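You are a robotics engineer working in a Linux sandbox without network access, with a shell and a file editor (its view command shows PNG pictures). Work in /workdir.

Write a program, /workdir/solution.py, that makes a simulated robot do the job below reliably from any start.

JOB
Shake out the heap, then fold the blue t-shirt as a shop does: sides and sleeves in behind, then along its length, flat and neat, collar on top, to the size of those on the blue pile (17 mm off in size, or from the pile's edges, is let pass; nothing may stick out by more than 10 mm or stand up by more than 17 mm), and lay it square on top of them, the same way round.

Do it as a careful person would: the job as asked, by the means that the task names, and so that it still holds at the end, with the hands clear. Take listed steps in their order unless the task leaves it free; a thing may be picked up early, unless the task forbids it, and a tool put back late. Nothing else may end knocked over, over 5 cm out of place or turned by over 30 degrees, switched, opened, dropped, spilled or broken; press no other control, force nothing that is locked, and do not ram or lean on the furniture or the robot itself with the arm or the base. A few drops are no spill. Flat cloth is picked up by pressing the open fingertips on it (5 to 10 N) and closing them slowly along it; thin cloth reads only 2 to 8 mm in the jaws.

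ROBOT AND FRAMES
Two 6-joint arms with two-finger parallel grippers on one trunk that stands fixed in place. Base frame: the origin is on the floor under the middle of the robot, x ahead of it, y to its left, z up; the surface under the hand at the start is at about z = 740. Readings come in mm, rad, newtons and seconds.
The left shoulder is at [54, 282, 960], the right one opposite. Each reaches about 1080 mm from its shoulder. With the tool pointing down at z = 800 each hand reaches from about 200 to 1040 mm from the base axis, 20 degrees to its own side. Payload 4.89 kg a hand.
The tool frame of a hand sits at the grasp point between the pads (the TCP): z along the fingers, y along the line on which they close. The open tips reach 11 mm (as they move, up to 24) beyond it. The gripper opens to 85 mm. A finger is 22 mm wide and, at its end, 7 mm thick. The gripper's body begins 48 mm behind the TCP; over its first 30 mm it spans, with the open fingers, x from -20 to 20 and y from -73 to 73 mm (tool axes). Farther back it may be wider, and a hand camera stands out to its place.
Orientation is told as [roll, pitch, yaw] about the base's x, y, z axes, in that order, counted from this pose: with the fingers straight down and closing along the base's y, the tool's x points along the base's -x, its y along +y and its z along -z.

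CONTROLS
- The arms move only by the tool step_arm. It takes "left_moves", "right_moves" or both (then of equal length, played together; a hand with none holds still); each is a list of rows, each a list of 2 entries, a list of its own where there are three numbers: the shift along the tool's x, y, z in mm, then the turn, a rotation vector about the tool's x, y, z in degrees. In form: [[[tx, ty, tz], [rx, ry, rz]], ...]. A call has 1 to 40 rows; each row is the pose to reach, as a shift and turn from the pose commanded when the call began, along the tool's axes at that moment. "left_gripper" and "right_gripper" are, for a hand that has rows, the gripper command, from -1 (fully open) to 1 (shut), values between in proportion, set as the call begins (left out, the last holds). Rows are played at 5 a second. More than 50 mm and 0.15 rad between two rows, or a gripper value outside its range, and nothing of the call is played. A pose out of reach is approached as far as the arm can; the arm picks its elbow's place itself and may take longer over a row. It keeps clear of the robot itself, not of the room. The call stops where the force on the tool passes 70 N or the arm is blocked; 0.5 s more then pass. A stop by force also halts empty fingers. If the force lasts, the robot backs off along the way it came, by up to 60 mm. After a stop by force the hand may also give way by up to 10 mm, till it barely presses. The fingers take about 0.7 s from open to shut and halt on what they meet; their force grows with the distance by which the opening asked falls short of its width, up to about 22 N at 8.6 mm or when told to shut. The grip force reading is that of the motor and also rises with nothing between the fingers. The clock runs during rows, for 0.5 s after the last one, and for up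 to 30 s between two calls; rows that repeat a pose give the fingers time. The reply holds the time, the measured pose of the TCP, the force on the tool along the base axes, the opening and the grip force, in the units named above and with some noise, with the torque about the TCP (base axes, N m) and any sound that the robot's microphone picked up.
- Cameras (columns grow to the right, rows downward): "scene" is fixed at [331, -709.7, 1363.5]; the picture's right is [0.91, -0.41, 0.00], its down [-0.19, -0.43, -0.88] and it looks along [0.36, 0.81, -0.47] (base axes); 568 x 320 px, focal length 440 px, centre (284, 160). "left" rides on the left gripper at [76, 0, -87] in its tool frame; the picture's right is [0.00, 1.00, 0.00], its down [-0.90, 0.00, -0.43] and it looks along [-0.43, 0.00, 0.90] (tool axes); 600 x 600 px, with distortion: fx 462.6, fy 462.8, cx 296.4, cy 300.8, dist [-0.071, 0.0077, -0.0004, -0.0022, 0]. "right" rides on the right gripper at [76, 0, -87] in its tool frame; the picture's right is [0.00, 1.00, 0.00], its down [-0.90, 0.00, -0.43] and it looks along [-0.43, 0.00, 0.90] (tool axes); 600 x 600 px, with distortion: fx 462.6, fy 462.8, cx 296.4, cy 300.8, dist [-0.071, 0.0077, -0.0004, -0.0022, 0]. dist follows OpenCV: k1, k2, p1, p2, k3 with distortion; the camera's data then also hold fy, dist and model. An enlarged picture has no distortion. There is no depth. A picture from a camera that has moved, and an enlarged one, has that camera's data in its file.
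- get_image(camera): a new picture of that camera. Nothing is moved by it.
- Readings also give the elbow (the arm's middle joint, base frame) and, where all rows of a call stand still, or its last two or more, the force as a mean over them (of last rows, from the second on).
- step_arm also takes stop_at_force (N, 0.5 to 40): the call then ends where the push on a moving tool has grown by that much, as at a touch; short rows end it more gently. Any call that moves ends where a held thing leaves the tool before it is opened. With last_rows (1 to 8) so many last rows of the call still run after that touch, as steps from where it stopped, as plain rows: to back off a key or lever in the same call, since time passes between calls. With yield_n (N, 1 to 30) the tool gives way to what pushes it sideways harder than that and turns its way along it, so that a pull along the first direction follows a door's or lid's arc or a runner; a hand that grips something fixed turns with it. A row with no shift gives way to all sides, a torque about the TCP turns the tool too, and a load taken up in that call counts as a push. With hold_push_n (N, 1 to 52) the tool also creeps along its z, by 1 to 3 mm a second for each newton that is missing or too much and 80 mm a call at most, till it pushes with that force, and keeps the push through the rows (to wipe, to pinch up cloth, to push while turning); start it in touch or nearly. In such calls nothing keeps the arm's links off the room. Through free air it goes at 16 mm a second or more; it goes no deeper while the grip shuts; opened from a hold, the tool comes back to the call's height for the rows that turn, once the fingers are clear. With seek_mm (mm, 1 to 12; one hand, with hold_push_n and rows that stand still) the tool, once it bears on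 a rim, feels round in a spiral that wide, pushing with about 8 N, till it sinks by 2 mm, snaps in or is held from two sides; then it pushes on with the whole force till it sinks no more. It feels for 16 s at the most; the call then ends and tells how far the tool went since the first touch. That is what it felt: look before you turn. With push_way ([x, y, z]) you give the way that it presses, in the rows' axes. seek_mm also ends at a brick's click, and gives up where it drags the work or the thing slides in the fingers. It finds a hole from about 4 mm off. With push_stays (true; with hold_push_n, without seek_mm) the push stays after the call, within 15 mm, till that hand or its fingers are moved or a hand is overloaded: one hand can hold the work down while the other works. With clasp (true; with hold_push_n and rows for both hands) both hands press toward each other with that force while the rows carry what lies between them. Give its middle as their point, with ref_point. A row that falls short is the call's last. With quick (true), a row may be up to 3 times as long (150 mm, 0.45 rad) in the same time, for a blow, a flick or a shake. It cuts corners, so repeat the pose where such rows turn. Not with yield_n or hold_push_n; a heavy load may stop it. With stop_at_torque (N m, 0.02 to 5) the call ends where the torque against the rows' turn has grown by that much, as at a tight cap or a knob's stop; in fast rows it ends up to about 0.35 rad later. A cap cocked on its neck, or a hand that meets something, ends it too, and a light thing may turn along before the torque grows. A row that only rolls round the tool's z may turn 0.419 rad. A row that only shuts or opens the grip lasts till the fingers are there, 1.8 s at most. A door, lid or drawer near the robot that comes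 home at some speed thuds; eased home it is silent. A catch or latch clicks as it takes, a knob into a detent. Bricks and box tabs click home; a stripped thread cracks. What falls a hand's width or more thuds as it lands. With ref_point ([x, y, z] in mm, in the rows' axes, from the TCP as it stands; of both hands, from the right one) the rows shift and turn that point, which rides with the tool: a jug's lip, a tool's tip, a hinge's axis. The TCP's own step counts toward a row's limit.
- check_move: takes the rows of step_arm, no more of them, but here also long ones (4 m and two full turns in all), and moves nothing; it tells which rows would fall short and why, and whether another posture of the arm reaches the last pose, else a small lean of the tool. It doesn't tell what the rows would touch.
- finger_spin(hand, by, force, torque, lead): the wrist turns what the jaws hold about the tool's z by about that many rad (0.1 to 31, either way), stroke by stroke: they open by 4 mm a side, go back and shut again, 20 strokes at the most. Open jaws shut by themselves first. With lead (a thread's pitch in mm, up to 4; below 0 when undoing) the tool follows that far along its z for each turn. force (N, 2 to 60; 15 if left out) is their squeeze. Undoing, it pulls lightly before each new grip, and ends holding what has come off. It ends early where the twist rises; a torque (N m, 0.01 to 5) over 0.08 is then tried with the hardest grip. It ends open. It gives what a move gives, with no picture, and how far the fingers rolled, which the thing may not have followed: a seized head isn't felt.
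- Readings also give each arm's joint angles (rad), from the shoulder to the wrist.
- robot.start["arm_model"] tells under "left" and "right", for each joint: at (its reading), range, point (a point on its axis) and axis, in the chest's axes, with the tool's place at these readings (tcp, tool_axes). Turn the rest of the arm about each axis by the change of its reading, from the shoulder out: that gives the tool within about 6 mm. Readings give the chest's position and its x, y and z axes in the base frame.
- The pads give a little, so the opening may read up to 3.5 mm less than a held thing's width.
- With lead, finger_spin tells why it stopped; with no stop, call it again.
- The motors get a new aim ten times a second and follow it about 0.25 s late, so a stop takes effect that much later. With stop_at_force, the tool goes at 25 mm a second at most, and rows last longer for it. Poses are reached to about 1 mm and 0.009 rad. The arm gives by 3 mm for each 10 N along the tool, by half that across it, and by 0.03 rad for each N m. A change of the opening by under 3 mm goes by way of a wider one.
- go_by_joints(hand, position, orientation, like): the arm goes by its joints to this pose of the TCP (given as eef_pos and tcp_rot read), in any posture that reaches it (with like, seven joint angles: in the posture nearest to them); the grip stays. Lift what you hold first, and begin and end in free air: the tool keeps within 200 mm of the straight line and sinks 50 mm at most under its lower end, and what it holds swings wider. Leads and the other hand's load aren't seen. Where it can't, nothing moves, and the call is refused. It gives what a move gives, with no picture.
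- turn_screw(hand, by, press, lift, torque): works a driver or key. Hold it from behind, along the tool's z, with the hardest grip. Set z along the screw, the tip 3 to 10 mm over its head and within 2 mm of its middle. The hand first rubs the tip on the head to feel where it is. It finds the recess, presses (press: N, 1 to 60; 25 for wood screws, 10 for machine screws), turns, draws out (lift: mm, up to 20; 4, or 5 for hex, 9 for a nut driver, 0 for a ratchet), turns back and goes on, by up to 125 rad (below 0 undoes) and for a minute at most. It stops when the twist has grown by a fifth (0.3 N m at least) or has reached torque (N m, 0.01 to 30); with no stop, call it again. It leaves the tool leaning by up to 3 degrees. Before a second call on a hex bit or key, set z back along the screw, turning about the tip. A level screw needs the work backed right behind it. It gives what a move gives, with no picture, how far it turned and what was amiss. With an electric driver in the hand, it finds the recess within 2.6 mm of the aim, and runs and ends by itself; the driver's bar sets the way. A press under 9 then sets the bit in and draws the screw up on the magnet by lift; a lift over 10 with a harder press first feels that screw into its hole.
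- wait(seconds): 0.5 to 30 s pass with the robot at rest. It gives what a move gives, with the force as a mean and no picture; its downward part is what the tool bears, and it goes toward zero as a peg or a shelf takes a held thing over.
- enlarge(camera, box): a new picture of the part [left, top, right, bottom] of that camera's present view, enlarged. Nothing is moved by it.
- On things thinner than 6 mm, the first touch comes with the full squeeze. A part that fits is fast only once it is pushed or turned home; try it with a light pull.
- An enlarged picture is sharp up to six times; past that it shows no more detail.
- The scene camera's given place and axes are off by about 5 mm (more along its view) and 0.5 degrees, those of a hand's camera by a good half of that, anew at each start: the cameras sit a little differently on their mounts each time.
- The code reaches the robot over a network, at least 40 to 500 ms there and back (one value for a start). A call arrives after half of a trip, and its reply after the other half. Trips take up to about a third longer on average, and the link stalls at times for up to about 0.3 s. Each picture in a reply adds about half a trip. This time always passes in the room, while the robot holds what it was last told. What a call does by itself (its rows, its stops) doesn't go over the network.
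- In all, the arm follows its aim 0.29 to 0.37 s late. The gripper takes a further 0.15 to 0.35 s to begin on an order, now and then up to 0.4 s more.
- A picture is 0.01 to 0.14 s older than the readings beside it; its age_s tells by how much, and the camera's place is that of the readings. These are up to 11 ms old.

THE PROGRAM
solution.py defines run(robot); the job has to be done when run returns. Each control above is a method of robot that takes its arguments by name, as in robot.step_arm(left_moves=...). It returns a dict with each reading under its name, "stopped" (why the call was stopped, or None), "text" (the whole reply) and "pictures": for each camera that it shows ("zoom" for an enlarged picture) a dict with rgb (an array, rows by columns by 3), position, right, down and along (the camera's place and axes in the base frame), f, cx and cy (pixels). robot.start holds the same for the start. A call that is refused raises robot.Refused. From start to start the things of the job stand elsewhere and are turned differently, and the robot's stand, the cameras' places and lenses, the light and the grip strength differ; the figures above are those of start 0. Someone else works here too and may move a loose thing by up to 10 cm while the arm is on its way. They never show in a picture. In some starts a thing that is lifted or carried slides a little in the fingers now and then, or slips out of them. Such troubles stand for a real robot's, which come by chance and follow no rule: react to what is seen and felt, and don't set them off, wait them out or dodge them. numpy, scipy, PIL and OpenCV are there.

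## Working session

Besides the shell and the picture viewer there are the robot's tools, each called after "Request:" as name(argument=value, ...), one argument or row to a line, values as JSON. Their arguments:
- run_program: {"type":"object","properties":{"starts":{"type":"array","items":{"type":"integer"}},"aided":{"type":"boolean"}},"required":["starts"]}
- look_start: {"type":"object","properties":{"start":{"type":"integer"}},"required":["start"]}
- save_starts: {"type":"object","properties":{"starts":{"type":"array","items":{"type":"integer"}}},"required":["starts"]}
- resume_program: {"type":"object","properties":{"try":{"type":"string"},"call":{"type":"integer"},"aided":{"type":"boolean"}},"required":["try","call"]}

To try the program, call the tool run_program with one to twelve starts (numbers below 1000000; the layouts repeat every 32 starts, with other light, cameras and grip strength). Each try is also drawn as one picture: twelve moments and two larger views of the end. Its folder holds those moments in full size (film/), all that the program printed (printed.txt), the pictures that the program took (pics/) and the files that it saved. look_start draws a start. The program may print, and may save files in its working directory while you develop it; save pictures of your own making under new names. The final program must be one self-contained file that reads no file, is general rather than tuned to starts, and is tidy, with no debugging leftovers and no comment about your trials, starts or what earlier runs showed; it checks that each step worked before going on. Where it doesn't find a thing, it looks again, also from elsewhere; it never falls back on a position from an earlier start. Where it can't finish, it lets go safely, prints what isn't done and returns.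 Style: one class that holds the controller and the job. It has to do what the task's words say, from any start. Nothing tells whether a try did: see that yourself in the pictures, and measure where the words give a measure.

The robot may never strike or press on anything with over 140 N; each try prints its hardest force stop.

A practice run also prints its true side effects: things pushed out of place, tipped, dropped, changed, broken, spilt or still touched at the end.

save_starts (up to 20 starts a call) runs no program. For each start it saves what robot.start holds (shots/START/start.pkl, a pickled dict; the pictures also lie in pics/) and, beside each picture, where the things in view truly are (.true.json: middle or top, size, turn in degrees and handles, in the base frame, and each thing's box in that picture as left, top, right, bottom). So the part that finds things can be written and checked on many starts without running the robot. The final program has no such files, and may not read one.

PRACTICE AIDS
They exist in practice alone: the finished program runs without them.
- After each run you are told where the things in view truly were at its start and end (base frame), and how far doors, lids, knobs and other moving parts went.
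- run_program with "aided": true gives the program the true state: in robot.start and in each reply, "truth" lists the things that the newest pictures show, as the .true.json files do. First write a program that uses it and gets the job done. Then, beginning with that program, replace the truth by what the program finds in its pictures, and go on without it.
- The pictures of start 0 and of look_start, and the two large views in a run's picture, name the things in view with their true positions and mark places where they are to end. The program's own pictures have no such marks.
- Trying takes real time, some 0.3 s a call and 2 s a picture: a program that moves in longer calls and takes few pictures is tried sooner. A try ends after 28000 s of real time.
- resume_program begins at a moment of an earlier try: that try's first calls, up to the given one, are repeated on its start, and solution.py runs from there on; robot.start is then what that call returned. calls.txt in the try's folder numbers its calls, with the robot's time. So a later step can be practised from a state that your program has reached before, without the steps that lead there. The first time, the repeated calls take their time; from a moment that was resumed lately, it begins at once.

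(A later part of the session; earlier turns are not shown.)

```bash
cd /workdir; sed -n 1,520p dev/main.py
```

```text
"""Shake out a t-shirt, fold it as a shop does and lay it on the pile.

Lengths are in mm, angles in rad. A hand's pose is [x, y, z, yaw, lean x, lean y]: the place of
the fingertips, the turn about the vertical, and the way and angle by which the tips point off it.
A frame is (origin, axis) on the table; the shirt's runs from the middle of the hem to the neck.
"""
import cv2
import numpy as np
from scipy.spatial import cKDTree
from scipy.spatial.transform import Rotation

HANDS = ("left", "right")
SIDE = {"left": 1.0, "right": -1.0}
OTHER = {"left": "right", "right": "left"}
DOWN = np.diag([-1.0, 1.0, -1.0])
TIP = 24.0
TABLE = 740.0
MAP_ORIGIN, MAP_SHAPE = np.array([100.0, -1100.0]), (1000, 1900)

LENGTH, HALF_BODY = 425.0, 161.0
BODY = [(0, 0), (0, HALF_BODY), (235, HALF_BODY)]
SLEEVE = [(250, HALF_BODY), (238, 182), (316, 239), (368, 180), (381, HALF_BODY)]
YOKE = [(394, 130), (LENGTH, 56), (415, 28), (413, 0)]
PACKET_LENGTH, PACKET_WIDTH = 222.0, 180.0
PILE_HEIGHT = 41.0
LOGO_TO_MIDDLE = 22.0


def vec(*values):
    return np.array(values, float)


def unit(v):
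    return np.asarray(v, float) / max(np.linalg.norm(v), 1e-9)


def heading(angle):
    return vec(np.cos(angle), np.sin(angle))


def bearing(v):
    return float(np.arctan2(v[1], v[0]))


def wrap(angle):
    return (angle + np.pi) % (2 * np.pi) - np.pi


def normal(v):
    return vec(-v[1], v[0])


def to_table(frame, points):
    return frame[0] + np.asarray(points, float) @ np.array([frame[1], normal(frame[1])])


def to_frame(frame, points):
    return (points - frame[0]) @ np.array([frame[1], normal(frame[1])]).T


def mirrored(half):
    return np.vstack([np.array(half, float), np.array(half, float)[::-1] * (1, -1)])


def dotted(corners, gap=8.0):
    corners = np.array(corners, float)
    return np.vstack([np.linspace(a, b, int(np.linalg.norm(b - a) / gap) + 1, endpoint=False)
                      for a, b in zip(corners, corners[1:])] + [corners[-1:]])


def disc(radius):
    return cv2.getStructuringElement(cv2.MORPH_ELLIPSE, (2 * radius + 1, 2 * radius + 1))


def cells(points):
    return np.round(np.asarray(points) - MAP_ORIGIN).astype(np.int32)


def sample(grid, points):
    index = np.clip(cells(points), 0, np.array(MAP_SHAPE) - 1)
    return grid[index[..., 0], index[..., 1]]


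def region(points):
    return cv2.fillPoly(np.zeros(MAP_SHAPE, np.uint8), [np.ascontiguousarray(cells(points)[:, ::-1])], 1) > 0


def outlines(mask, least):
    mask = cv2.morphologyEx(mask.astype(np.uint8), cv2.MORPH_OPEN, disc(1))
    found = sorted(cv2.findContours(mask, cv2.RETR_EXTERNAL, cv2.CHAIN_APPROX_NONE)[0], key=cv2.contourArea)
    return [c[:, 0, ::-1] + MAP_ORIGIN for c in found[::-1] if cv2.contourArea(c) > least]


def pose(xy, height, yaw=0.0, lean=(0.0, 0.0)):
    return vec(xy[0], xy[1], TABLE + height, yaw, lean[0], lean[1])


def shifted(q, xy=(0.0, 0.0), height=0.0):
    return q + vec(xy[0], xy[1], height, 0, 0, 0)


def axes(q):
    return cv2.Rodrigues(vec(q[5], -q[4], 0))[0] @ cv2.Rodrigues(vec(0, 0, q[3]))[0] @ DOWN


def tcp(q):
    return q[:3] - TIP * axes(q)[:, 2]


class ShirtFolder:
    def __init__(self, robot):
        self.robot = robot
        self.state = robot.start
        self.base = {h: vec(*robot.start["chest position"]) + robot.start["arm_model"][h]["point"][0]
                     if "arm_model" in robot.start else vec(60, 420 * SIDE[h], 960) for h in HANDS}
        self.aim = {h: self.measured(h) for h in HANDS}
        self.random = np.random.default_rng(0)
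        self.wood = self.pile = self.room = None
        self.known, self.blocked = np.zeros(MAP_SHAPE, bool), np.zeros(MAP_SHAPE, bool)
        self.seen_at = None

    # ---------------------------------------------------------------- arms

    def measured(self, hand):
        frame = Rotation.from_euler("xyz", self.state[hand + "_tcp_rot"]).as_matrix() @ DOWN
        z = frame[:, 2]
        lean = unit(z[:2]) * np.arccos(np.clip(-z[2], -1, 1))
        upright = Rotation.from_rotvec([-lean[1], lean[0], 0]).as_matrix() @ frame
        joints = self.state[hand + "_joint angles"]
        about = SIDE[hand] * (joints[6] - joints[0])
        yaw = about + wrap(bearing(-upright[:2, 0]) - about)
        return vec(*(vec(*self.state[hand + "_eef_pos"]) + TIP * z), yaw, *lean)

    def azimuth(self, hand, xy):
        """Direction of the arm's plane when its wrist is over that point."""
        d = vec(*xy[:2]) - self.base[hand][:2]
        return bearing(d) + SIDE[hand] * np.arcsin(min(1.0, 134 / np.linalg.norm(d)))

    def wrist(self, hand, q):
        """The two wrist joints in this pose, and the arm's outward and inward directions."""
        z = axes(q)[:, 2]
        outer = q[:3] - (242 + TIP) * z
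        out = heading(self.azimuth(hand, outer))
        x, y = normal(out)
        inner = outer - 100 * unit(vec(-z[2] * y, z[2] * x, z[0] * y - z[1] * x))
        return outer, inner, vec(*out, 0), -SIDE[hand] * vec(x, y, 0)

    def stretch(self, hand, q):
        """Distance from shoulder to wrist in this pose; the arm is straight at 817."""
        _, inner, out, _ = self.wrist(hand, q)
        return float(np.hypot((inner - self.base[hand]) @ out, inner[2] - self.base[hand][2]))

    def upper_arm(self, hand, q):
        """Points along the shoulder and the upper arm in this pose."""
        _, inner, out, inward = self.wrist(hand, q)
        base, far = self.base[hand], self.stretch(hand, q)
        rise = np.arctan2(inner[2] - base[2], (inner - base) @ out) + np.arccos(min(1.0, (far ** 2 + 26961) / (850 * far)))
        shoulder = base + 150 * inward
        return np.vstack([base, np.linspace(shoulder, shoulder + 425 * (np.cos(rise) * out + vec(0, 0, np.sin(rise))), 10)])

    def reachable(self, hand, q, other=None, way=None, spare=18.0):
        """The pose, leaned (along way, if given) till it is within reach and clear of the robot itself."""
        q, base = q.copy(), self.base[hand][:2]
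        arm = self.upper_arm(OTHER[hand], self.parked(OTHER[hand]) if other is None else other)
        for _ in range(60):
            outer, inner, _, inward = self.wrist(hand, q)
            body = np.vstack([np.linspace(q[:3], outer, 7)[2:], inner, inner - 127 * inward, q[:3] + axes(q) @ vec(55, 0, -114)])
            gaps = (body[:, None] - arm).reshape(-1, 3)
            gap = gaps[np.linalg.norm(gaps, axis=1).argmin()]
            cramped = np.linalg.norm(outer[:2] - base) < np.interp(q[2] - TABLE, (40, 120), (284, 250)) + spare
            push = unit(q[:2] - base) * (float(self.stretch(hand, q) > 803 - spare) - cramped)
            push = push - unit(gap[:2]) * (np.linalg.norm(gap) < 175 + spare / 2)
            if not push.any() or np.linalg.norm(q[4:]) > 1.15:
                break
            q[4:] += 0.02 * (unit(push) if way is None else way * np.sign(way @ push))
        return q

    def eased(self, poses, spare=18.0):
        alone = {h: self.reachable(h, q, spare=spare) for h, q in poses.items()}
        return {h: self.reachable(h, q, alone.get(OTHER[h], self.aim[OTHER[h]]), spare=spare) for h, q in alone.items()}

    def play(self, paths, grip=None, **options):
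        """Plays rows of poses; False where the arms did not get through."""
        for first in range(0, len(next(iter(paths.values()))), 40):
            call = dict(options)
            for hand, path in paths.items():
                origin, frame = tcp(self.aim[hand]), axes(self.aim[hand])
                call[hand + "_moves"] = [[(frame.T @ (tcp(q) - origin)).tolist(),
                                          Rotation.from_matrix(frame.T @ axes(q)).as_rotvec(degrees=True).tolist()]
                                         for q in path[first:first + 40]]
                if grip is not None:
                    call[hand + "_gripper"] = float(np.clip(1 - grip / 42.5, -1, 1))
            self.state = self.robot.step_arm(**call)
            goal = {h: path[first:first + 40][-1].copy() for h, path in paths.items()}
            pressing = "hold_push_n" in options
            short = not pressing and any(np.linalg.norm(goal[h][:3] - self.measured(h)[:3]) > 15 for h in paths)
            short = short or bool(self.state["stopped"])
            for hand in paths:
                self.aim[hand] = self.measured(hand) if short or pressing or "measured one" in self.state["text"] else goal[hand]
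            self.heard(short)  #DBG
            if short:
                return False
        return True

    def between(self, ways, step):
        """Rows from the present aims through the waypoints, for all hands in step."""
        paths = {h: [self.aim[h]] for h in ways}
        for i, pace in enumerate(np.broadcast_to(step, len(next(iter(ways.values()))))):
            legs = {h: (paths[h][-1], ways[h][i]) for h in ways}
            rows = max(max(np.linalg.norm(tcp(b) - tcp(a)) / pace, (abs(b[3] - a[3]) + np.linalg.norm(b[4:] - a[4:])) / 0.14)
                       for a, b in legs.values())
            for hand, (a, b) in legs.items():
                paths[hand] += list(np.linspace(a, b, max(1, int(np.ceil(rows - 1e-6))) + 1)[1:])
        return {h: path[1:] for h, path in paths.items()}

    def move(self, stages, step=46.0, grip=None, rest=0, **options):
        """stages: one {hand: pose} after the other."""
        hands = list(stages[0])
        paths = self.between({h: [stage[h] for stage in stages] for h in hands}, step)
        rows = [self.eased(dict(zip(hands, row)), spare=0) for row in zip(*paths.values())]
        paths = self.between({h: [row[h] for row in rows] for h in hands}, 48.0)
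        return self.play({h: path + path[-1:] * rest for h, path in paths.items()}, grip, **options)

    def stay(self, hands, rows, grip=None, **options):
        return self.play({h: [self.aim[h]] * rows for h in hands}, grip, **options)

    def offset(self, hands, xy=(0.0, 0.0), height=0.0):
        return {h: shifted(self.aim[h], xy, height) for h in hands}

    def holding(self, hands=HANDS):
        return [h for h in hands if 0.8 < self.state[h + "_grip_width"] < 25]

    def parked(self, hand):
        return pose((430, 500 * SIDE[hand]), 400)

    def grasp_pose(self, hand, xy, closing, prefer, partner=None, slack=0.0, height=0.0, lean=(0.0, 0.0)):
        """Fingertips on that point, closing about along that line, with fingers and camera clear of other things."""
        other = None if partner is None else self.reachable(OTHER[hand], pose(partner, 0))
        options = []
        for off in np.linspace(-slack, slack, 1 + 2 * int(np.ceil(slack / 0.3))):
            line = heading(bearing(closing) + off)
            room = sample(self.room, xy + np.outer((-45, -25, 25, 45), line))
            for yaw in bearing(line) + np.pi * np.arange(-2.5, 3):
                if abs(yaw - self.azimuth(hand, xy)) > 2.75 or room[1:3].min() < -8:
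                    continue
                q = self.reachable(hand, pose(xy, height, yaw, lean), other, normal(line), 8.0)
                tilt = np.linalg.norm(q[4:])
                q[2] += 11 * np.sin(tilt)
                camera = q[:3] + axes(q) @ vec(100, 0, -99)
                if tilt < 0.85 and camera[2] - TABLE > (18 if sample(self.room, camera[:2]) > 20 else 52):
                    options.append((abs(yaw - prefer) + abs(off) + 2 * tilt + max(0, -room.min()) / 8, q))
        return min(options, key=lambda option: option[0])[1] if options else None

    def grasp_poses(self, points, closings, slack, inward=0.0, height=0.0):
        """For the left and the right hand, cameras outward; None if one of them has no pose."""
        across = unit(points[0] - points[1])
        poses = {h: self.grasp_pose(h, p, closing, bearing(across) - (1 + SIDE[h]) * np.pi / 2, partner, slack, height, -inward * SIDE[h] * across)
                 for h, p, closing, partner in zip(HANDS, points, closings, points[::-1])}
        return None if any(q is None for q in poses.values()) else poses

    def nearest_hand(self, *points):
        return min(HANDS, key=lambda h: max(np.linalg.norm(p - self.base[h][:2]) for p in points))

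    # ---------------------------------------------------------------- eyes

    @staticmethod
    def project(pic, points):
        d = points - np.float32(pic["position"])
        depth = np.maximum(d @ np.float32(pic["along"]), 1e-3)
        x, y = d @ np.float32(pic["right"]) / depth, d @ np.float32(pic["down"]) / depth
        k1, k2, p1, p2, _ = map(float, pic.get("dist", np.zeros(5)))
        r2 = np.minimum(x * x + y * y, 1.5)
        gain = 1 + k1 * r2 + k2 * r2 * r2
        u = x * gain + 2 * p1 * x * y + p2 * (r2 + 2 * x * x)
        v = y * gain + p1 * (r2 + 2 * y * y) + 2 * p2 * x * y
        return np.float32(pic["cx"] + pic["f"] * u), np.float32(pic["cy"] + pic.get("fy", pic["f"]) * v)

    def top_view(self, pic, height, fingers_open=True):
        """The picture on the plane at that height, a millimetre a cell; black where it shows nothing."""
        x, y = np.indices(MAP_SHAPE, np.float32) + np.float32(MAP_ORIGIN)[:, None, None]
        u, v = self.project(pic, np.stack([x, y, np.full_like(x, TABLE + height)], -1))
        clear = np.ones(pic["rgb"].shape[:2], np.uint8)
        finger = np.array([(0, 460), (84, 366), (150, 366), (162, 440), (125, 600), (0, 600)])
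        cv2.fillPoly(clear, [finger, finger * (-1, 1) + (596, 0)], 0)
        clear[350:] *= fingers_open
        clear[[0, -1]] = clear[:, [0, -1]] = 0
        return cv2.remap(np.maximum(pic["rgb"], 1), u, v, cv2.INTER_LINEAR) * cv2.remap(clear, u, v, cv2.INTER_NEAREST)[..., None]

    @staticmethod
    def is_blue(view):
        r, g, b = np.moveaxis(view.astype(np.float32), -1, 0)
        return (b > 1.15 * r + 3) & (b > 1.04 * g)

    @staticmethod
    def tint(view):
        r, g, b = np.moveaxis(np.log(cv2.blur(view, (3, 3)).astype(np.float32) + 4), -1, 0)
        return np.stack([r - g, g - b], -1)

    def is_wood(self, view):
        redder, yellower = np.moveaxis(self.tint(view) - self.wood, -1, 0)
        return (np.abs(redder + yellower) < 0.42) & (np.abs(redder - yellower) < 0.17) & (view[..., 0] > 0)

    def is_print(self, view, inside):
        """The white of the print, within a stretch of blue cloth."""
        red = view[..., 0].astype(np.float32)
        inside = cv2.erode(inside.astype(np.uint8), disc(5)) > 0
        return inside & (red > 1.45 * np.median(red[inside]) + 35) if inside.any() else inside

    def view_pose(self, hand, xy, distance):
        """Camera over the point; from aslant where the arm does not reach so far."""
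        ray, lean = vec(-0.23, 0, 0.973), vec(-0.23, 0)
        for _ in range(60):
            q = pose(xy, 0, 0, lean)
            q[:3] -= axes(q) @ (distance * ray + vec(76, 0, -87 - TIP))
            if self.stretch(hand, q) < 785:
                break
            lean = lean + 0.02 * unit(vec(*xy) - self.base[hand][:2])
        return q

    def picture(self, hand):
        return self.robot.get_image(camera=hand)["pictures"][hand]

    def look(self, xy, distance, hand=None):
        hand = hand or self.nearest_hand(vec(*xy) - (0, 150))
        goal = {h: self.view_pose(h, xy, distance) if h == hand else self.parked(h) for h in HANDS}
        if not self.move([goal], grip=85, rest=1):
            self.move([self.offset(HANDS, height=40), {h: self.parked(h) for h in HANDS}, goal], grip=85, rest=1)
        return self.picture(hand)

    def pile_in(self, view):
        """Frames (middle, toward the collar) of the folded, printed shirts in a top view."""
        found = []
        for outline in outlines(self.is_blue(view), 20000):
            white = cv2.morphologyEx(self.is_print(view, region(outline)).astype(np.uint8), cv2.MORPH_CLOSE, disc(1))
            points = np.argwhere(white) + MAP_ORIGIN
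            if len(points) < 3000:
                continue
            cover = cv2.filter2D(white.astype(np.float32), -1, disc(27).astype(np.float32))
            logo = vec(*np.unravel_index(cover.argmax(), MAP_SHAPE)) + MAP_ORIGIN
            for _ in range(3):
                logo = points[np.linalg.norm(points - logo, axis=1) < 30].mean(0)
            reach = np.linalg.norm(points - logo, axis=1)
            words = points[(reach > 31) & (reach < 95)]
            if len(words) < 1500:
                continue
            across = np.linalg.eigh(np.cov(words.T))[1][:, 0]
            axis = across * np.sign(across @ (logo - words.mean(0)))
            frame = (logo + LOGO_TO_MIDDLE * axis, axis)
            rim = dotted(mirrored([(-135, 0), (-135, 115), (135, 115), (135, 0)]))
            if sample(self.is_blue(view), to_table(frame, rim)).mean() < 0.45:
                found.append(frame)
        return found

    def pile_cover(self, pic, height, margin):
        """What the pile hides of the plane at that height."""
        corners = to_table(self.pile, mirrored([(-112 - margin, 93 + margin), (122 + margin, 93 + margin)]))
        eye = vec(*pic["position"])
        cast = eye[:2] + (corners - eye[:2]) * (eye[2] - TABLE - height) / (eye[2] - TABLE - PILE_HEIGHT)
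        return region(cv2.convexHull(np.float32(np.vstack([corners, cast])))[:, 0])

    def chart(self, pic, view, height):
        """Enters what the view shows in the map of the free table; gives the outlines of loose blue cloth."""
        cloth = outlines(self.is_blue(view) & ~self.pile_cover(pic, height, 6), 4000)
        light = cv2.GaussianBlur(np.log(view.astype(np.float32) + 8), (0, 0), 2)
        edges = np.hypot(cv2.Sobel(light, -1, 1, 0), cv2.Sobel(light, -1, 0, 1)).max(-1) > 0.22
        parts = cv2.connectedComponents(np.uint8(edges | ~self.is_wood(view)))[1]
        seen = cv2.erode(np.uint8(view[..., 0] > 0), disc(8)) > 0
        self.known |= seen
        for outline in cloth:
            seen &= cv2.dilate(np.uint8(region(outline)), disc(22)) == 0
        self.blocked[seen] = ((parts > 0) & (np.bincount(parts.ravel())[parts] > 500))[seen]
        free = self.known & ~self.blocked & ~region(to_table(self.pile, mirrored([(-112, 95), (122, 95)])))
        parts = cv2.connectedComponents(cv2.morphologyEx(np.uint8(free), cv2.MORPH_OPEN, disc(12)))[1]
        free = np.uint8(parts == np.bincount(parts[parts > 0], minlength=2).argmax())
        self.room = cv2.distanceTransform(free, cv2.DIST_L2, 5) - cv2.distanceTransform(1 - free, cv2.DIST_L2, 5)
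        return cloth

    def on_table(self, cloth):
        return next((outline for outline in cloth if sample(self.room, outline).max() > -60), None)

    def survey(self, spots):
        """Finds the pile, the shirt and the free part of the table."""
        self.move([{h: self.view_pose(h, xy, 720) for h, xy in zip(HANDS, spots)}], grip=85, rest=1)
        pics = [self.picture(h) for h in HANDS]
        piles = [(np.linalg.norm(frame[0] - pic["position"][:2]), frame)
                 for pic in pics for frame in self.pile_in(self.top_view(pic, PILE_HEIGHT - 3))]
        if not piles:
            return False
        self.pile = min(piles, key=lambda pile: pile[0])[1]
        views = [self.top_view(pic, 4) for pic in pics]
        around = to_table(self.pile, dotted(mirrored([(-140, 0), (-140, 135), (160, 135), (160, 0)]), 3))
        self.wood = np.median(np.vstack([sample(self.tint(view), around)[sample(view[..., 0], around) > 0] for view in views]), 0)
        self.blocked[:] = self.known[:] = False
        cloth = [outline for pic, view in zip(pics, views) for outline in self.chart(pic, view, 4)]
        shirt = self.on_table(sorted(cloth, key=len, reverse=True))
        self.seen_at = None if shirt is None else shirt.mean(0)
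        self.show_survey(views, self.room > 0)  #DBG
        return True

    def find_shirt(self, distance=650, height=4):
        """Top view and outline of the whole shirt."""
        for attempt in range(6):
            if self.seen_at is None:
                self.find_pile()
                continue
            pic = self.look(self.seen_at, distance)
            view = self.top_view(pic, height)
            on_pile = sample(view, to_table(self.pile, dotted(mirrored([(-85, 0), (-85, 70), (75, 70), (75, 0)]))))
            if self.is_wood(on_pile[None]).mean() > 0.15 and attempt < 3:
                self.find_pile()
                continue
            outline = self.on_table(self.chart(pic, view, height))
            if outline is None:
                self.seen_at = None
                continue
            unseen = cv2.dilate(np.uint8(view[..., 0] == 0), disc(3))
            self.seen_at = (outline.min(0) + outline.max(0)) / 2
            self.show_view(view, outline)  #DBG
            if sample(unseen, outline).sum() < 15 or attempt > 2:
                return view, outline
            distance = min(distance + 90, 760)
        raise RuntimeError("the shirt is not to be seen on the table")

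    def find_pile(self):
        for spots in (((490, 250), (490, -400)), ((560, 450), (560, -100)), ((640, 50), (600, -600))):
            if self.survey(spots):
                return
        raise RuntimeError("the blue pile is not to be seen")

    # ---------------------------------------------------------------- where to lay the shirt

    def best_frame(self, shape, holds, about):
        """The frame in which the shape lies clear of all things and the hands reach their holds (u, v, reach)."""
        origins = np.argwhere(self.room[::8, ::8] > -12) * 8 + MAP_ORIGIN
        origins = origins[origins[:, 0] < 850]
        rim = dotted(shape, 35)
        best = (np.inf, None)
        for angle in np.radians(np.arange(-24, 25, 4)):
            turned = (vec(0, 0), heading(about + angle))
            clear = sample(self.room, origins[:, None] + to_table(turned, np.vstack([rim, (rim[::3] + rim.mean(0)) / 2])))
            cost = 2 * np.maximum(-clear.min(1), 0) + 0.4 * (np.maximum(35 - clear, 0) ** 2).mean(1) + 16 * abs(angle)
            for u, v, reach in holds:
                ends = sorted(to_table(turned, [(u, v), (u, -v)]), key=lambda p: -p[1])
                for hand, end in zip(HANDS, ends):
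                    own, other = (np.linalg.norm(origins + end - self.base[h][:2], axis=1) for h in (hand, OTHER[hand]))
                    cost += (np.maximum(own - reach, 0) / 40) ** 2 + np.maximum(own - reach - 115, 0)
                    cost += (np.maximum(340 - other, 0) / 35) ** 2
            frame, cost = (origins[cost.argmin()], turned[1]), cost.min()
            for u, v, _ in holds * int(cost < best[0]):
                ends = sorted(to_table(frame, [(u, v), (u, -v)]), key=lambda p: -p[1])
                cost += 15 * max(q[4:] @ q[4:] for q in self.abreast(np.mean(ends, 0), frame[1], v, 0).values())
            if cost < best[0]:
                best = (cost, frame)
        return best[1]

    def folding_spot(self):
        """Where the open shirt has room, its collar toward the robot."""
        shirt = mirrored([(-18, 0), (-18, HALF_BODY), (225, HALF_BODY), (238, 195), (285, 245), (325, 255), (394, 130), (412, 56), (412, 0)])
        return self.best_frame(shirt, [(5, 68, 880), (395, 68, 880), (385, 145, 880), (-30, 145, 920)], np.pi)

    def passing_spot(self):
        """Where the shirt can be laid by its hem, to be taken by its shoulders next."""
        shirt = mirrored([(25, 0), (25, HALF_BODY), (235, HALF_BODY), (270, 205), (350, 205), (394, 130), (412, 56), (412, 0)])
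        return self.best_frame(shirt, [(0, 145, 900), (385, 145, 880), (450, 145, 900)], np.pi)

    def open_spot(self):
        """Where there is room for the shirt held by its cuffs, which end at u = 355."""
        return self.best_frame(mirrored([(20, 0), (20, 185), (260, 200), (300, 262), (380, 262), (380, 0)]),
                               [(355, 230, 880), (50, 145, 880)], 0.0)

    # ---------------------------------------------------------------- the shirt's shape

    @staticmethod
    def settle(tree, frame, model):
        """Moves the frame till the model's points lie on the outline; gives their distances too."""
        for within in np.geomspace(40, 6, 25):
            points = to_table(frame, model)
            gaps, index = tree.query(points)
            weight = 1 / (1 + (gaps / within) ** 2) ** 2
            here, there = np.average(points, 0, weight), np.average(tree.data[index], 0, weight)
            a, b = points - here, tree.data[index] - there
            angle = np.arctan2(weight @ (a[:, 0] * b[:, 1] - a[:, 1] * b[:, 0]), weight @ (a * b).sum(1))
            frame = (to_table((there, heading(angle)), frame[0] - here), heading(bearing(frame[1]) + angle))
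        return frame, tree.query(to_table(frame, model))[0]

    def recognise(self, outline):
        """("flat", frame) for a shirt lying open, ("hem", frame) if just its hem end does, else (None, None)."""
        tree, inside = cKDTree(outline), region(outline)
        hem_end = dotted(mirrored([(0, 0), (0, HALF_BODY), (110, HALF_BODY)])[[2, 1, 4, 3]])
        sides = np.vstack([dotted(BODY[1:]), dotted(BODY[1:]) * (1, -1)])
        hem, yoke = dotted([(0, -150), (0, 150)]), dotted(mirrored(YOKE))
        corners = cv2.approxPolyDP(np.float32(outline), 9, True)[:, 0].astype(float)
        flats, hems = [(0, None)], [(0, None)]
        for skip in (1, 2, 3):
            for a, b in zip(corners, np.roll(corners, -skip, 0)):
                if not 150 < np.linalg.norm(b - a) < 350:
                    continue
                axis = normal(unit(b - a))
                axis *= np.sign(axis @ (outline.mean(0) - a))
                cut = to_table((a, axis), dotted([(60, -400), (60, 400)], 2))
                cut = cut[sample(inside, cut)]
                if len(cut) < 130:
                    continue
                frame, gaps = self.settle(tree, (cut.mean(0) - 60 * axis, axis), hem_end)
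                hems.append(((gaps < 9).mean(), frame))
                frame, gaps = self.settle(tree, frame, np.vstack([sides, hem, yoke]))
                flats.append((min((gaps[:len(sides)] < 10).mean(), (gaps[-len(yoke):] < 14).mean() + 0.15,
                                  (gaps[len(sides):-len(yoke)] < 35).mean()), frame))
        flat, hem = max(flats, key=lambda f: f[0]), max(hems, key=lambda f: f[0])
        self.note("fit", flat[0], hem[0])  #DBG
        return ("flat", flat[1]) if flat[0] > 0.75 else ("hem", hem[1]) if hem[0] > 0.78 else (None, None)

    @staticmethod
    def edge(outline, frame, v, upper, band=8):
        """How far along the frame the outline begins (or, if upper, ends) on the line at v."""
        u, side = to_frame(frame, outline).T
        u = u[np.abs(side - v) < band]
        if not len(u):
            return np.nan
        return np.median(u[u > u.max() - band * 2]) if upper else np.median(u[u < u.min() + band * 2])
```

```bash
cd /workdir; sed -n 520,906p dev/main.py
```

```text
        return np.median(u[u > u.max() - band * 2]) if upper else np.median(u[u < u.min() + band * 2])

    def flaws(self, view, outline, frame):
        """How much of the worse sleeve is missing, and by how much the hem or the sides are out of line."""
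        u, v = to_frame(frame, outline).T
        inside = to_frame(frame, np.argwhere(region(outline)) + MAP_ORIGIN)
        areas = [np.sum(side * inside[:, 1] > HALF_BODY + 4) for side in (1, -1)]
        reach = [np.max(side * v[(u > 255) & (u < 365)], initial=0) for side in (1, -1)]
        hem = [self.edge(outline, frame, line, False) for line in range(-145, 146, 29)]
        sides = np.abs(v[(u > 20) & (u < 215)]) - HALF_BODY
        yoke = [self.edge(outline, frame, line, True) for line in (-130, -95, -56, 0, 56, 95, 130)]  #DBG
        self.note("sleeves", areas, reach, "hem", np.round(hem), "sides", sides.min(), sides.max(), "yoke", np.round(yoke))  #DBG
        return min(areas), max(np.nan_to_num(np.abs(hem), nan=99).max(), np.abs(sides).max())

    @staticmethod
    def tips(outline):
        """Corners that stick out: (place to pinch, way into the cloth, sharpness)."""
        inside = np.argwhere(region(outline)[::2, ::2]) * 2 + MAP_ORIGIN
        points = outline[::3]
        near = cKDTree(inside).query_ball_point(points, 32)
        sharp = 0.5 - np.array([len(n) for n in near]) * 4 / (np.pi * 32 ** 2)
        found = []
        for i in np.argsort(-sharp):
            if sharp[i] > 0.08 and all(np.linalg.norm(points[i] - tip[0]) > 45 for tip in found):
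                inward = unit(inside[near[i]].mean(0) - points[i])
                found.append((points[i] + 14 * inward, inward, sharp[i]))
        return found

    # ---------------------------------------------------------------- handling cloth

    def still_there(self, hand, view):
        """Whether what lies under the hovering hand is as it was in that top view."""
        now = self.top_view(self.picture(hand), 4, fingers_open=False)
        near = region(self.aim[hand][:2] + [50 * heading(a) for a in np.arange(0, 6.2, 0.4)])
        changed = self.is_blue(view) & self.is_wood(now)
        self.note("changed", hand, changed[near].mean(), (self.is_blue(now) & self.is_wood(view))[near].mean())  #DBG
        return changed[near].mean() < 0.25 and (self.is_blue(now) & self.is_wood(view))[near].mean() < 0.4

    def pinch(self, targets, view, opening=36.0):
        """Presses the open fingertips on the cloth and shuts them; lets go again unless every hand holds."""
        hands = list(targets)
        above = {h: shifted(targets[h], height=130) if h in targets else self.parked(h) for h in HANDS}
        if not self.move([above], grip=opening, rest=1) or not all(self.still_there(h, view) for h in hands):
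            return False
        if self.move([{h: shifted(q, height=z) for h, q in targets.items()} for z in (52, 4)], step=[46, 12]):
            for _ in range(4):
                self.stay(hands, 2, hold_push_n=6)
                if all(self.state[h + "_ft_force"][2] > 2.5 for h in hands):
                    break
            self.stay(hands, 1, grip=0, hold_push_n=6)
            self.log("pinched")  #DBG
            for _ in range(2):
                weak = [h for h in self.holding(hands) if self.state[h + "_finger_force"] < 12]
                if weak:
                    self.stay(weak, 1, grip=max(self.state[h + "_grip_width"] for h in weak) + 3.5, hold_push_n=6)
                    self.stay(weak, 1, grip=0, hold_push_n=6)
                    self.log("pinched anew")  #DBG
            if len(self.holding(hands)) == len(hands):
                return True
        self.release(hands, opening)
        return False

    def release(self, hands, opening=36.0, onward=(0.0, 0.0)):
        """Opens the jaws and lifts them, first brushing the pinched edge flat in the way onward."""
        self.stay(hands, 1, grip=opening)
        self.move([self.offset(hands, onward, 3), self.offset(hands, onward, 30), self.offset(hands, onward, 100)], step=[10, 20, 46])

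    def carry(self, stages, **options):
        """A move with cloth in the jaws; False if it was cut short or the cloth was lost."""
        return self.move(stages, grip=0, **options) and len(self.holding(stages[0])) == len(stages[0])

    def shake(self, hands):
        low, high = self.offset(hands, height=-45), self.offset(hands, height=20)
        rows = {h: [high[h], low[h], high[h], low[h], self.aim[h], self.aim[h]] for h in hands}
        return self.play(rows, 0, quick=True) and len(self.holding(hands)) == len(hands)

    def abreast(self, middle, way, half, height, lean=0.0):
        """Both hands side by side across that way, the jaws closing along it."""
        across = normal(way) * np.sign(way[0])
        poses = {}
        for hand in HANDS:
            xy, yaw = middle + SIDE[hand] * half * across, bearing(across) - np.pi / 2
            yaw = min((yaw + turn for turn in (-np.pi / 2, np.pi / 2)),
                      key=lambda a: abs(a - self.aim[hand][3]) + 10 * (abs(a - self.azimuth(hand, xy)) > 2.9))
            poses[hand] = pose(xy, height, yaw, -SIDE[hand] * lean * across)
        return self.eased(poses)

    def span(self):
        return float(np.linalg.norm(self.aim["left"][:2] - self.aim["right"][:2]))

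    def hoist(self, hands, middle, height):
        """Lifts the cloth off the table, moving in over its middle so that it is not dragged."""
        inward = middle - np.mean([self.aim[h][:2] for h in hands], 0)
        return [self.eased(self.offset(hands, inward * share, height * rise)) for share, rise in ((0.35, 0.35), (0.9, 0.85))]

    def tauten(self, most, slack):
        """Draws the hands apart till the cloth between them pulls, and gives a little back."""
        across = unit(self.aim["left"][:2] - self.aim["right"][:2])
        self.carry([{h: shifted(self.aim[h], SIDE[h] * across * max(1, most - self.span()) / 2) for h in HANDS}], stop_at_force=2.5)
        self.log(f"taut {self.span():.0f}")  #DBG
        return self.carry([{h: shifted(self.aim[h], -SIDE[h] * across * slack / 2) for h in HANDS}])

    def drape(self, end, way, hang):
        """Lays the cloth that hangs from both hands flat behind them, the hands ending at end."""
        half = self.span() / 2
        stages = [self.abreast(end - way * (hang + 35), way, half, hang + 8)]
        for share, slack in ((0.05, 22), (0.3, 28), (0.6, 26), (0.88, 14)):
            stages.append(self.abreast(end - way * (hang * (1 - share) - slack + 10), way, half, hang * (1 - share) + slack - 15))
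        free = sample(self.room, to_table((end, way), [(25, half), (25, -half)])).min() > 0
        if not self.carry(stages + [self.abreast(end, way, half, 10 if free else 45)], step=[46, 30, 40, 46, 46, 25]):
            return False
        self.log("laid")  #DBG
        self.release(HANDS)
        self.seen_at = end - way * hang / 2
        return True

    def put_down(self):
        """Lays whatever the hands still hold in a line over the free table, and opens them."""
        frame = self.open_spot()
        held = self.holding()
        self.log("put down")  #DBG
        self.seen_at = to_table(frame, (190, 0))
        if len(held) == 2:
            half = self.span() / 2
            self.move([self.abreast(to_table(frame, (u, 0)), frame[1], half, z) for u, z in ((100, 300), (330, 15))], grip=0)
        elif held:
            hand, other = held[0], OTHER[held[0]]
            start, end = to_table(frame, [(200, -SIDE[hand] * 150), (200, SIDE[hand] * 215)])
            if self.stretch(hand, self.reachable(hand, pose(start, 540))) > 790:
                start = to_table(frame, (200, 0))
            yaw = self.aim[hand][3]
            top = self.reachable(hand, shifted(self.aim[hand], height=TABLE + 540 - self.aim[hand][2]))
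            self.move([{other: shifted(self.aim[other], height=60)}], grip=50)
            aside = shifted(self.parked(other), (0, 200 * SIDE[other]))
            self.move([{hand: top, other: aside}])
            self.carry([{hand: self.reachable(hand, pose(start, 540, yaw))}])
            self.shake([hand])
            self.carry([{hand: self.reachable(hand, q)} for q in (pose(start, 490, yaw), pose(end, 25, yaw))])
        self.release(held or HANDS, 50)

    # ---------------------------------------------------------------- shaking out

    def open_by_tips(self, view, outline, vary):
        """Takes two far corners, draws the cloth taut between them, shakes it and lays it down."""
        tips, pairs = self.tips(outline), []
        for a in tips:
            for b in tips:
                gap = a[0] - b[0]
                if np.linalg.norm(gap) > 160 and gap[1] > 0.45 * np.linalg.norm(gap):
                    pairs.append((min(gap[1], 300) + 500 * (a[2] + b[2]) + vary * self.random.uniform(0, 150), a, b))
        for _, a, b in sorted(pairs, key=lambda pair: -pair[0]):
            targets = self.grasp_poses([a[0], b[0]], [normal(a[1]), normal(b[1])], 0.3)
            if targets:
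                break
        else:
            return self.open_by_one_tip(view, outline)
        frame = self.open_spot()
        if not self.pinch(targets, view, 40):
            return
        top = self.abreast(to_table(frame, (100, 0)), frame[1], max(80.0, self.span() / 2 - 20), 520)
        done = self.carry(self.hoist(HANDS, outline.mean(0), 520) + [top])
        for _ in range(2):
            done = done and self.tauten(500, 20) and self.shake(HANDS)
        if not (done and self.drape(to_table(frame, (355, 0)), frame[1], 325)):
            self.put_down()

    def open_by_one_tip(self, view, outline):
        """Takes one corner, shakes the cloth out from it and lays it in a line."""
        middle = to_table(self.open_spot(), (200, 0))
        for place, inward, _ in sorted(self.tips(outline), key=lambda tip: -tip[2] - self.random.uniform(0, 0.15)):
            hand = self.nearest_hand(place, middle)
            target = self.grasp_pose(hand, place, normal(inward), 0.0, slack=0.6)
            if target is not None:
                if self.pinch({hand: target}, view, 40):
                    self.carry(self.hoist([hand], outline.mean(0), 540))
                    self.put_down()
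                return
        raise RuntimeError("the shirt lies out of reach")

    def open_by_edge(self, view, outline, frame, places, spot, end, hang):
        """Takes two places of one edge of the shirt, shakes it and lays it anew in the spot."""
        points = sorted(to_table(frame, places), key=lambda p: -p[1])
        across = unit(points[0] - points[1])
        targets = self.grasp_poses(points, [normal(across)] * 2, 0.5) if across[1] > 0.35 else None
        if not targets:
            return False
        if self.pinch(targets, view):
            way, span = spot[1] * np.sign(end - LENGTH / 2), self.span()
            end = to_table(spot, (end, 0))
            top = self.abreast(end - way * (hang - 50), way, span / 2 - 2, hang + 75)
            if not (self.carry(self.hoist(HANDS, outline.mean(0), hang + 75) + [top]) and self.tauten(span + 30, 6)
                    and self.shake(HANDS) and self.drape(end, way, hang)):
                self.put_down()
        return True

    def shoulder(self, outline, frame, side):
        """Where to pinch the shoulder: as far out as its seam lies open."""
        for v in range(self.shoulder_v, 100, -10):
            u = self.edge(outline, frame, side * v, True)
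            if u > np.interp(v, (56, 130, 161, 180, 238), (425, 394, 381, 368, 310)) - 22:
                return u - 6, side * v
        return 385, side * 110

    def shake_out(self):
        """Spreads the shirt face down, collar near and sleeves open; gives its view, outline and frame."""
        steps = []
        for _ in range(24):
            view, outline = self.find_shirt(650 if steps else 450)
            state, frame = self.recognise(outline)
            step = None
            if state == "flat":
                face_up = self.is_print(view, region(outline)).sum() > 800
                sleeve, body = self.flaws(view, outline, frame)
                clear = sample(self.room, to_table(frame, mirrored(BODY))).min() > -12
                patience = steps.count("shoulders")
                if not face_up and clear and frame[1][0] < -0.85 and sleeve > 4300 - 700 * patience and body < 11 + 2 * patience:
                    return view, outline, frame
                if face_up != (frame[1][0] > 0):
                    state = None
                    steps += ["tips"] * 3
                else:
                    places = [self.shoulder(outline, frame, side) for side in (1, -1)]
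                    level = np.mean([u for u, _ in places])
                    self.note("shoulders", np.array(places).ravel())  #DBG
                    if self.open_by_edge(view, outline, frame, places, self.folding_spot(), level, level - 6):
                        step = "shoulders"
            if state and not step and steps[-3:] != ["hem"] * 3:
                places = [(self.edge(outline, frame, v, False) + 6, v) for v in (145, -145)]
                if np.isfinite(places).all() and self.open_by_edge(view, outline, frame, places, self.passing_spot(), 6, LENGTH - 12):
                    step = "hem"
            if not step:
                step = "one tip" if steps[-3:] == ["tips"] * 3 else "tips"
                if step == "tips":
                    self.open_by_tips(view, outline, vary=bool(steps))
                else:
                    self.open_by_one_tip(view, outline)
            steps.append(step)
            self.log("step " + step)  #DBG
        raise RuntimeError("the shirt would not lie flat")

    # ---------------------------------------------------------------- folding

    @staticmethod
    def side_line(outline, frame, side, last=340):
        """v of that side's edge at the hem and at the shoulder."""
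        u, v = to_frame(frame, outline).T
        keep = (u > 25) & (u < last) & (side * v > 40)
        return np.polyval(np.polyfit(u[keep], v[keep], 1), (0, 380))

    def turn_over(self, view, frame, start, end, landing):
        """Carries that place of an edge over, in a low arc."""
        start, end = to_table(frame, [start, end])
        hand = self.nearest_hand(start, end)
        target = self.grasp_pose(hand, start, end - start, 0.0, slack=0.9)
        if target is None or not self.pinch({hand: target}, view, self.gather):
            return False
        rise = 0.35 * np.linalg.norm(end - start)
        arc = [{hand: self.reachable(hand, pose(start + (end - start) * share, rise * up + low, target[3]))}
               for share, up, low in ((0.12, 0.5, 2), (0.4, 1, 4), (0.6, 1, 6), (0.85, 0.45, landing), (1, 0, landing))]
        done = self.carry(arc, step=30, rest=1)
        self.release([hand], 18, 26 * unit(end - start))
        return done

    def fold_side(self, view, outline, frame, side, line):
        """Folds that side in along v = line: first the seam near the hem, then the sleeve."""
        local = to_frame(frame, outline) * (1, side)
        seam = local[np.abs(local[:, 0] - self.seam_u) < 10, 1].max() - 7
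        if not self.turn_over(view, frame, (self.seam_u, side * seam), (self.seam_u, 2 * line - side * (seam + 8)), 14):
            return False
        view, outline = self.find_shirt(600, 6)
        local = to_frame(frame, outline) * (1, side)
        local = local[(local[:, 0] > 215) & (local[:, 0] < 365)]
        u, v = local[local[:, 1].argmax()] + (0, -12)
        self.note("seam", seam, "cuff", u, v)  #DBG
        return self.turn_over(view, frame, (u, side * v), (self.cuff_u, 2 * line - side * 224), 16 if side > 0 else 22)

    def profile(self, outline, frame, last=400):  #DBG
        u, v = to_frame(frame, outline).T  #DBG
        rows = [v[np.abs(u - a) < 5] for a in range(15, last, 40)]  #DBG
        self.note("profile", np.array([r.max() if len(r) else 0 for r in rows]).round(), np.array([r.min() if len(r) else 0 for r in rows]).round())  #DBG

    def fold_sides(self, view, outline, frame):
        """Folds both sides and sleeves in; gives the strip's view, outline and frame."""
        if not self.fold_side(view, outline, frame, 1, PACKET_WIDTH / 2):
            return None
        view, outline = self.find_shirt(600, 6)
        first = self.side_line(outline, frame, 1)
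        self.note("first side", first)  #DBG
        self.profile(outline, frame)  #DBG
        if not self.fold_side(view, outline, frame, -1, first.mean() - PACKET_WIDTH):
            return None
        view, outline = self.find_shirt(600, 6)
        first, second = (self.side_line(outline, frame, side) for side in (1, -1))
        self.note("sides", first, second, "widths", first - second)  #DBG
        self.profile(outline, frame)  #DBG
        hem, shoulder = to_table(frame, np.stack([(0, 380), (first + second) / 2], 1))
        return view, outline, (hem, unit(shoulder - hem))

    def fold_length(self, view, outline, frame):
        """Carries the hem over to the shoulders with both hands."""
        half = PACKET_WIDTH / 2 - 22
        neck = to_frame(frame, outline)[:, 0].max()
        hems = [self.edge(outline, frame, v, False) for v in (half, -half)]
        points = sorted(to_table(frame, [(u + 6, v) for u, v in zip(hems, (half, -half))]), key=lambda p: -p[1])
        way = frame[1]
        targets = self.grasp_poses(points, [way] * 2, 0.3, 0.15, 2)
        if not targets or not self.pinch(targets, view, 32):
            return False
        start = np.mean(hems) + 6
        end = 2 * (neck - PACKET_LENGTH) - np.mean(hems) - 21
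        self.note("hem fold", hems, neck, end)  #DBG
        arc = [self.eased({h: shifted(q, way * (end - start) * share, z - 2) for h, q in targets.items()})
               for share, z in ((0.06, 55), (0.3, 145), (0.55, 160), (0.8, 105), (0.96, 45), (1, 24))]
        done = self.carry(arc, step=30, rest=1)
        self.release(HANDS, 20, 24 * way)
        self.seen_at = to_table(frame, (neck - PACKET_LENGTH / 2, 0))
        return done

    def measure_packet(self, outline, frame):
        """Frame from the middle of the fold, with the packet's length and width."""
        local = to_frame(frame, outline)
        fold = np.median([self.edge(outline, frame, v, False) for v in range(-60, 61, 15)])
        frame = (to_table(frame, (fold, 0)), frame[1])
        first, second = (self.side_line(outline, frame, side, 170) for side in (1, -1))
        near, far = to_table(frame, np.stack([(0, 380), (first + second) / 2], 1))
        frame = (near, unit(far - near))
        local = to_frame(frame, outline)
        return frame, local[:, 0].max(), np.ptp(local[:, 1])

    # ---------------------------------------------------------------- stacking

    def measure_pile(self, hand):
        for _ in range(2):
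            piles = self.pile_in(self.top_view(self.look(self.pile[0], 420, hand), PILE_HEIGHT - 3))
            piles = [pile for pile in piles if np.linalg.norm(pile[0] - self.pile[0]) < 40]
            if piles:
                self.pile = piles[0]
                self.note("pile", self.pile[0], np.degrees(bearing(self.pile[1])))  #DBG
                return
            self.find_pile()
        raise RuntimeError("the blue pile is not to be seen")

    def stack(self, frame):
        """Lifts the packet by its fold and draws it over the pile, so that it turns face up."""
        hand = self.nearest_hand(frame[0], to_table(self.pile, (150, 0)))
        self.measure_pile(hand)
        pic = self.look(to_table(frame, (PACKET_LENGTH / 2, 0)), 420, hand)
        view = self.top_view(pic, 12)
        outline = self.on_table(self.chart(pic, view, 12))
        self.show_view(view, outline)  #DBG
        frame, length, width = self.measure_packet(outline, frame)
        self.note("packet", length, width)  #DBG
        self.profile(outline, frame, 220)  #DBG
        half = PACKET_WIDTH / 2 - 24
        points = sorted(to_table(frame, [(self.edge(outline, frame, v, False) + 10, v) for v in (half, -half)]), key=lambda p: -p[1])
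        targets = self.grasp_poses(points, [frame[1]] * 2, 0.0, 0.15, 8)
        if not targets or not self.pinch(targets, view, 46):
            return False
        way = -self.pile[1]

        def over(u, height):
            return self.abreast(to_table(self.pile, (u, 0)), way, half + 1, height, 0.15)

        rise = [self.abreast(to_table(frame, (u, 0)), frame[1], half + 1, z, 0.15) for u, z in ((35, 80), (110, 185), (150, 285))]
        if not self.carry(rise + [over(165, 285), over(160, 235)], step=35, rest=1):
            return False
        end = 12 - length / 2
        if not self.carry([over(70, 205), over(0, 150), over(end + 45, 92), over(end + 20, 70), over(end, 60)], step=22, rest=1):
            return False
        self.log("on pile")  #DBG
        self.release(HANDS, 30)
        pic = self.look(self.pile[0], 420, hand)
        self.show_result(pic)  #DBG
        return True

    # ---------------------------------------------------------------- the job

    def run(self):
        self.find_pile()
        strip = self.fold_sides(*self.shake_out())
        if strip and self.fold_length(*strip):
            self.stack((to_table(strip[2], (LENGTH - PACKET_LENGTH, 0)), strip[2][1]))
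        self.move([{h: self.parked(h) for h in HANDS}], grip=85)


def run(robot):
    ShirtFolder(robot).run()
```

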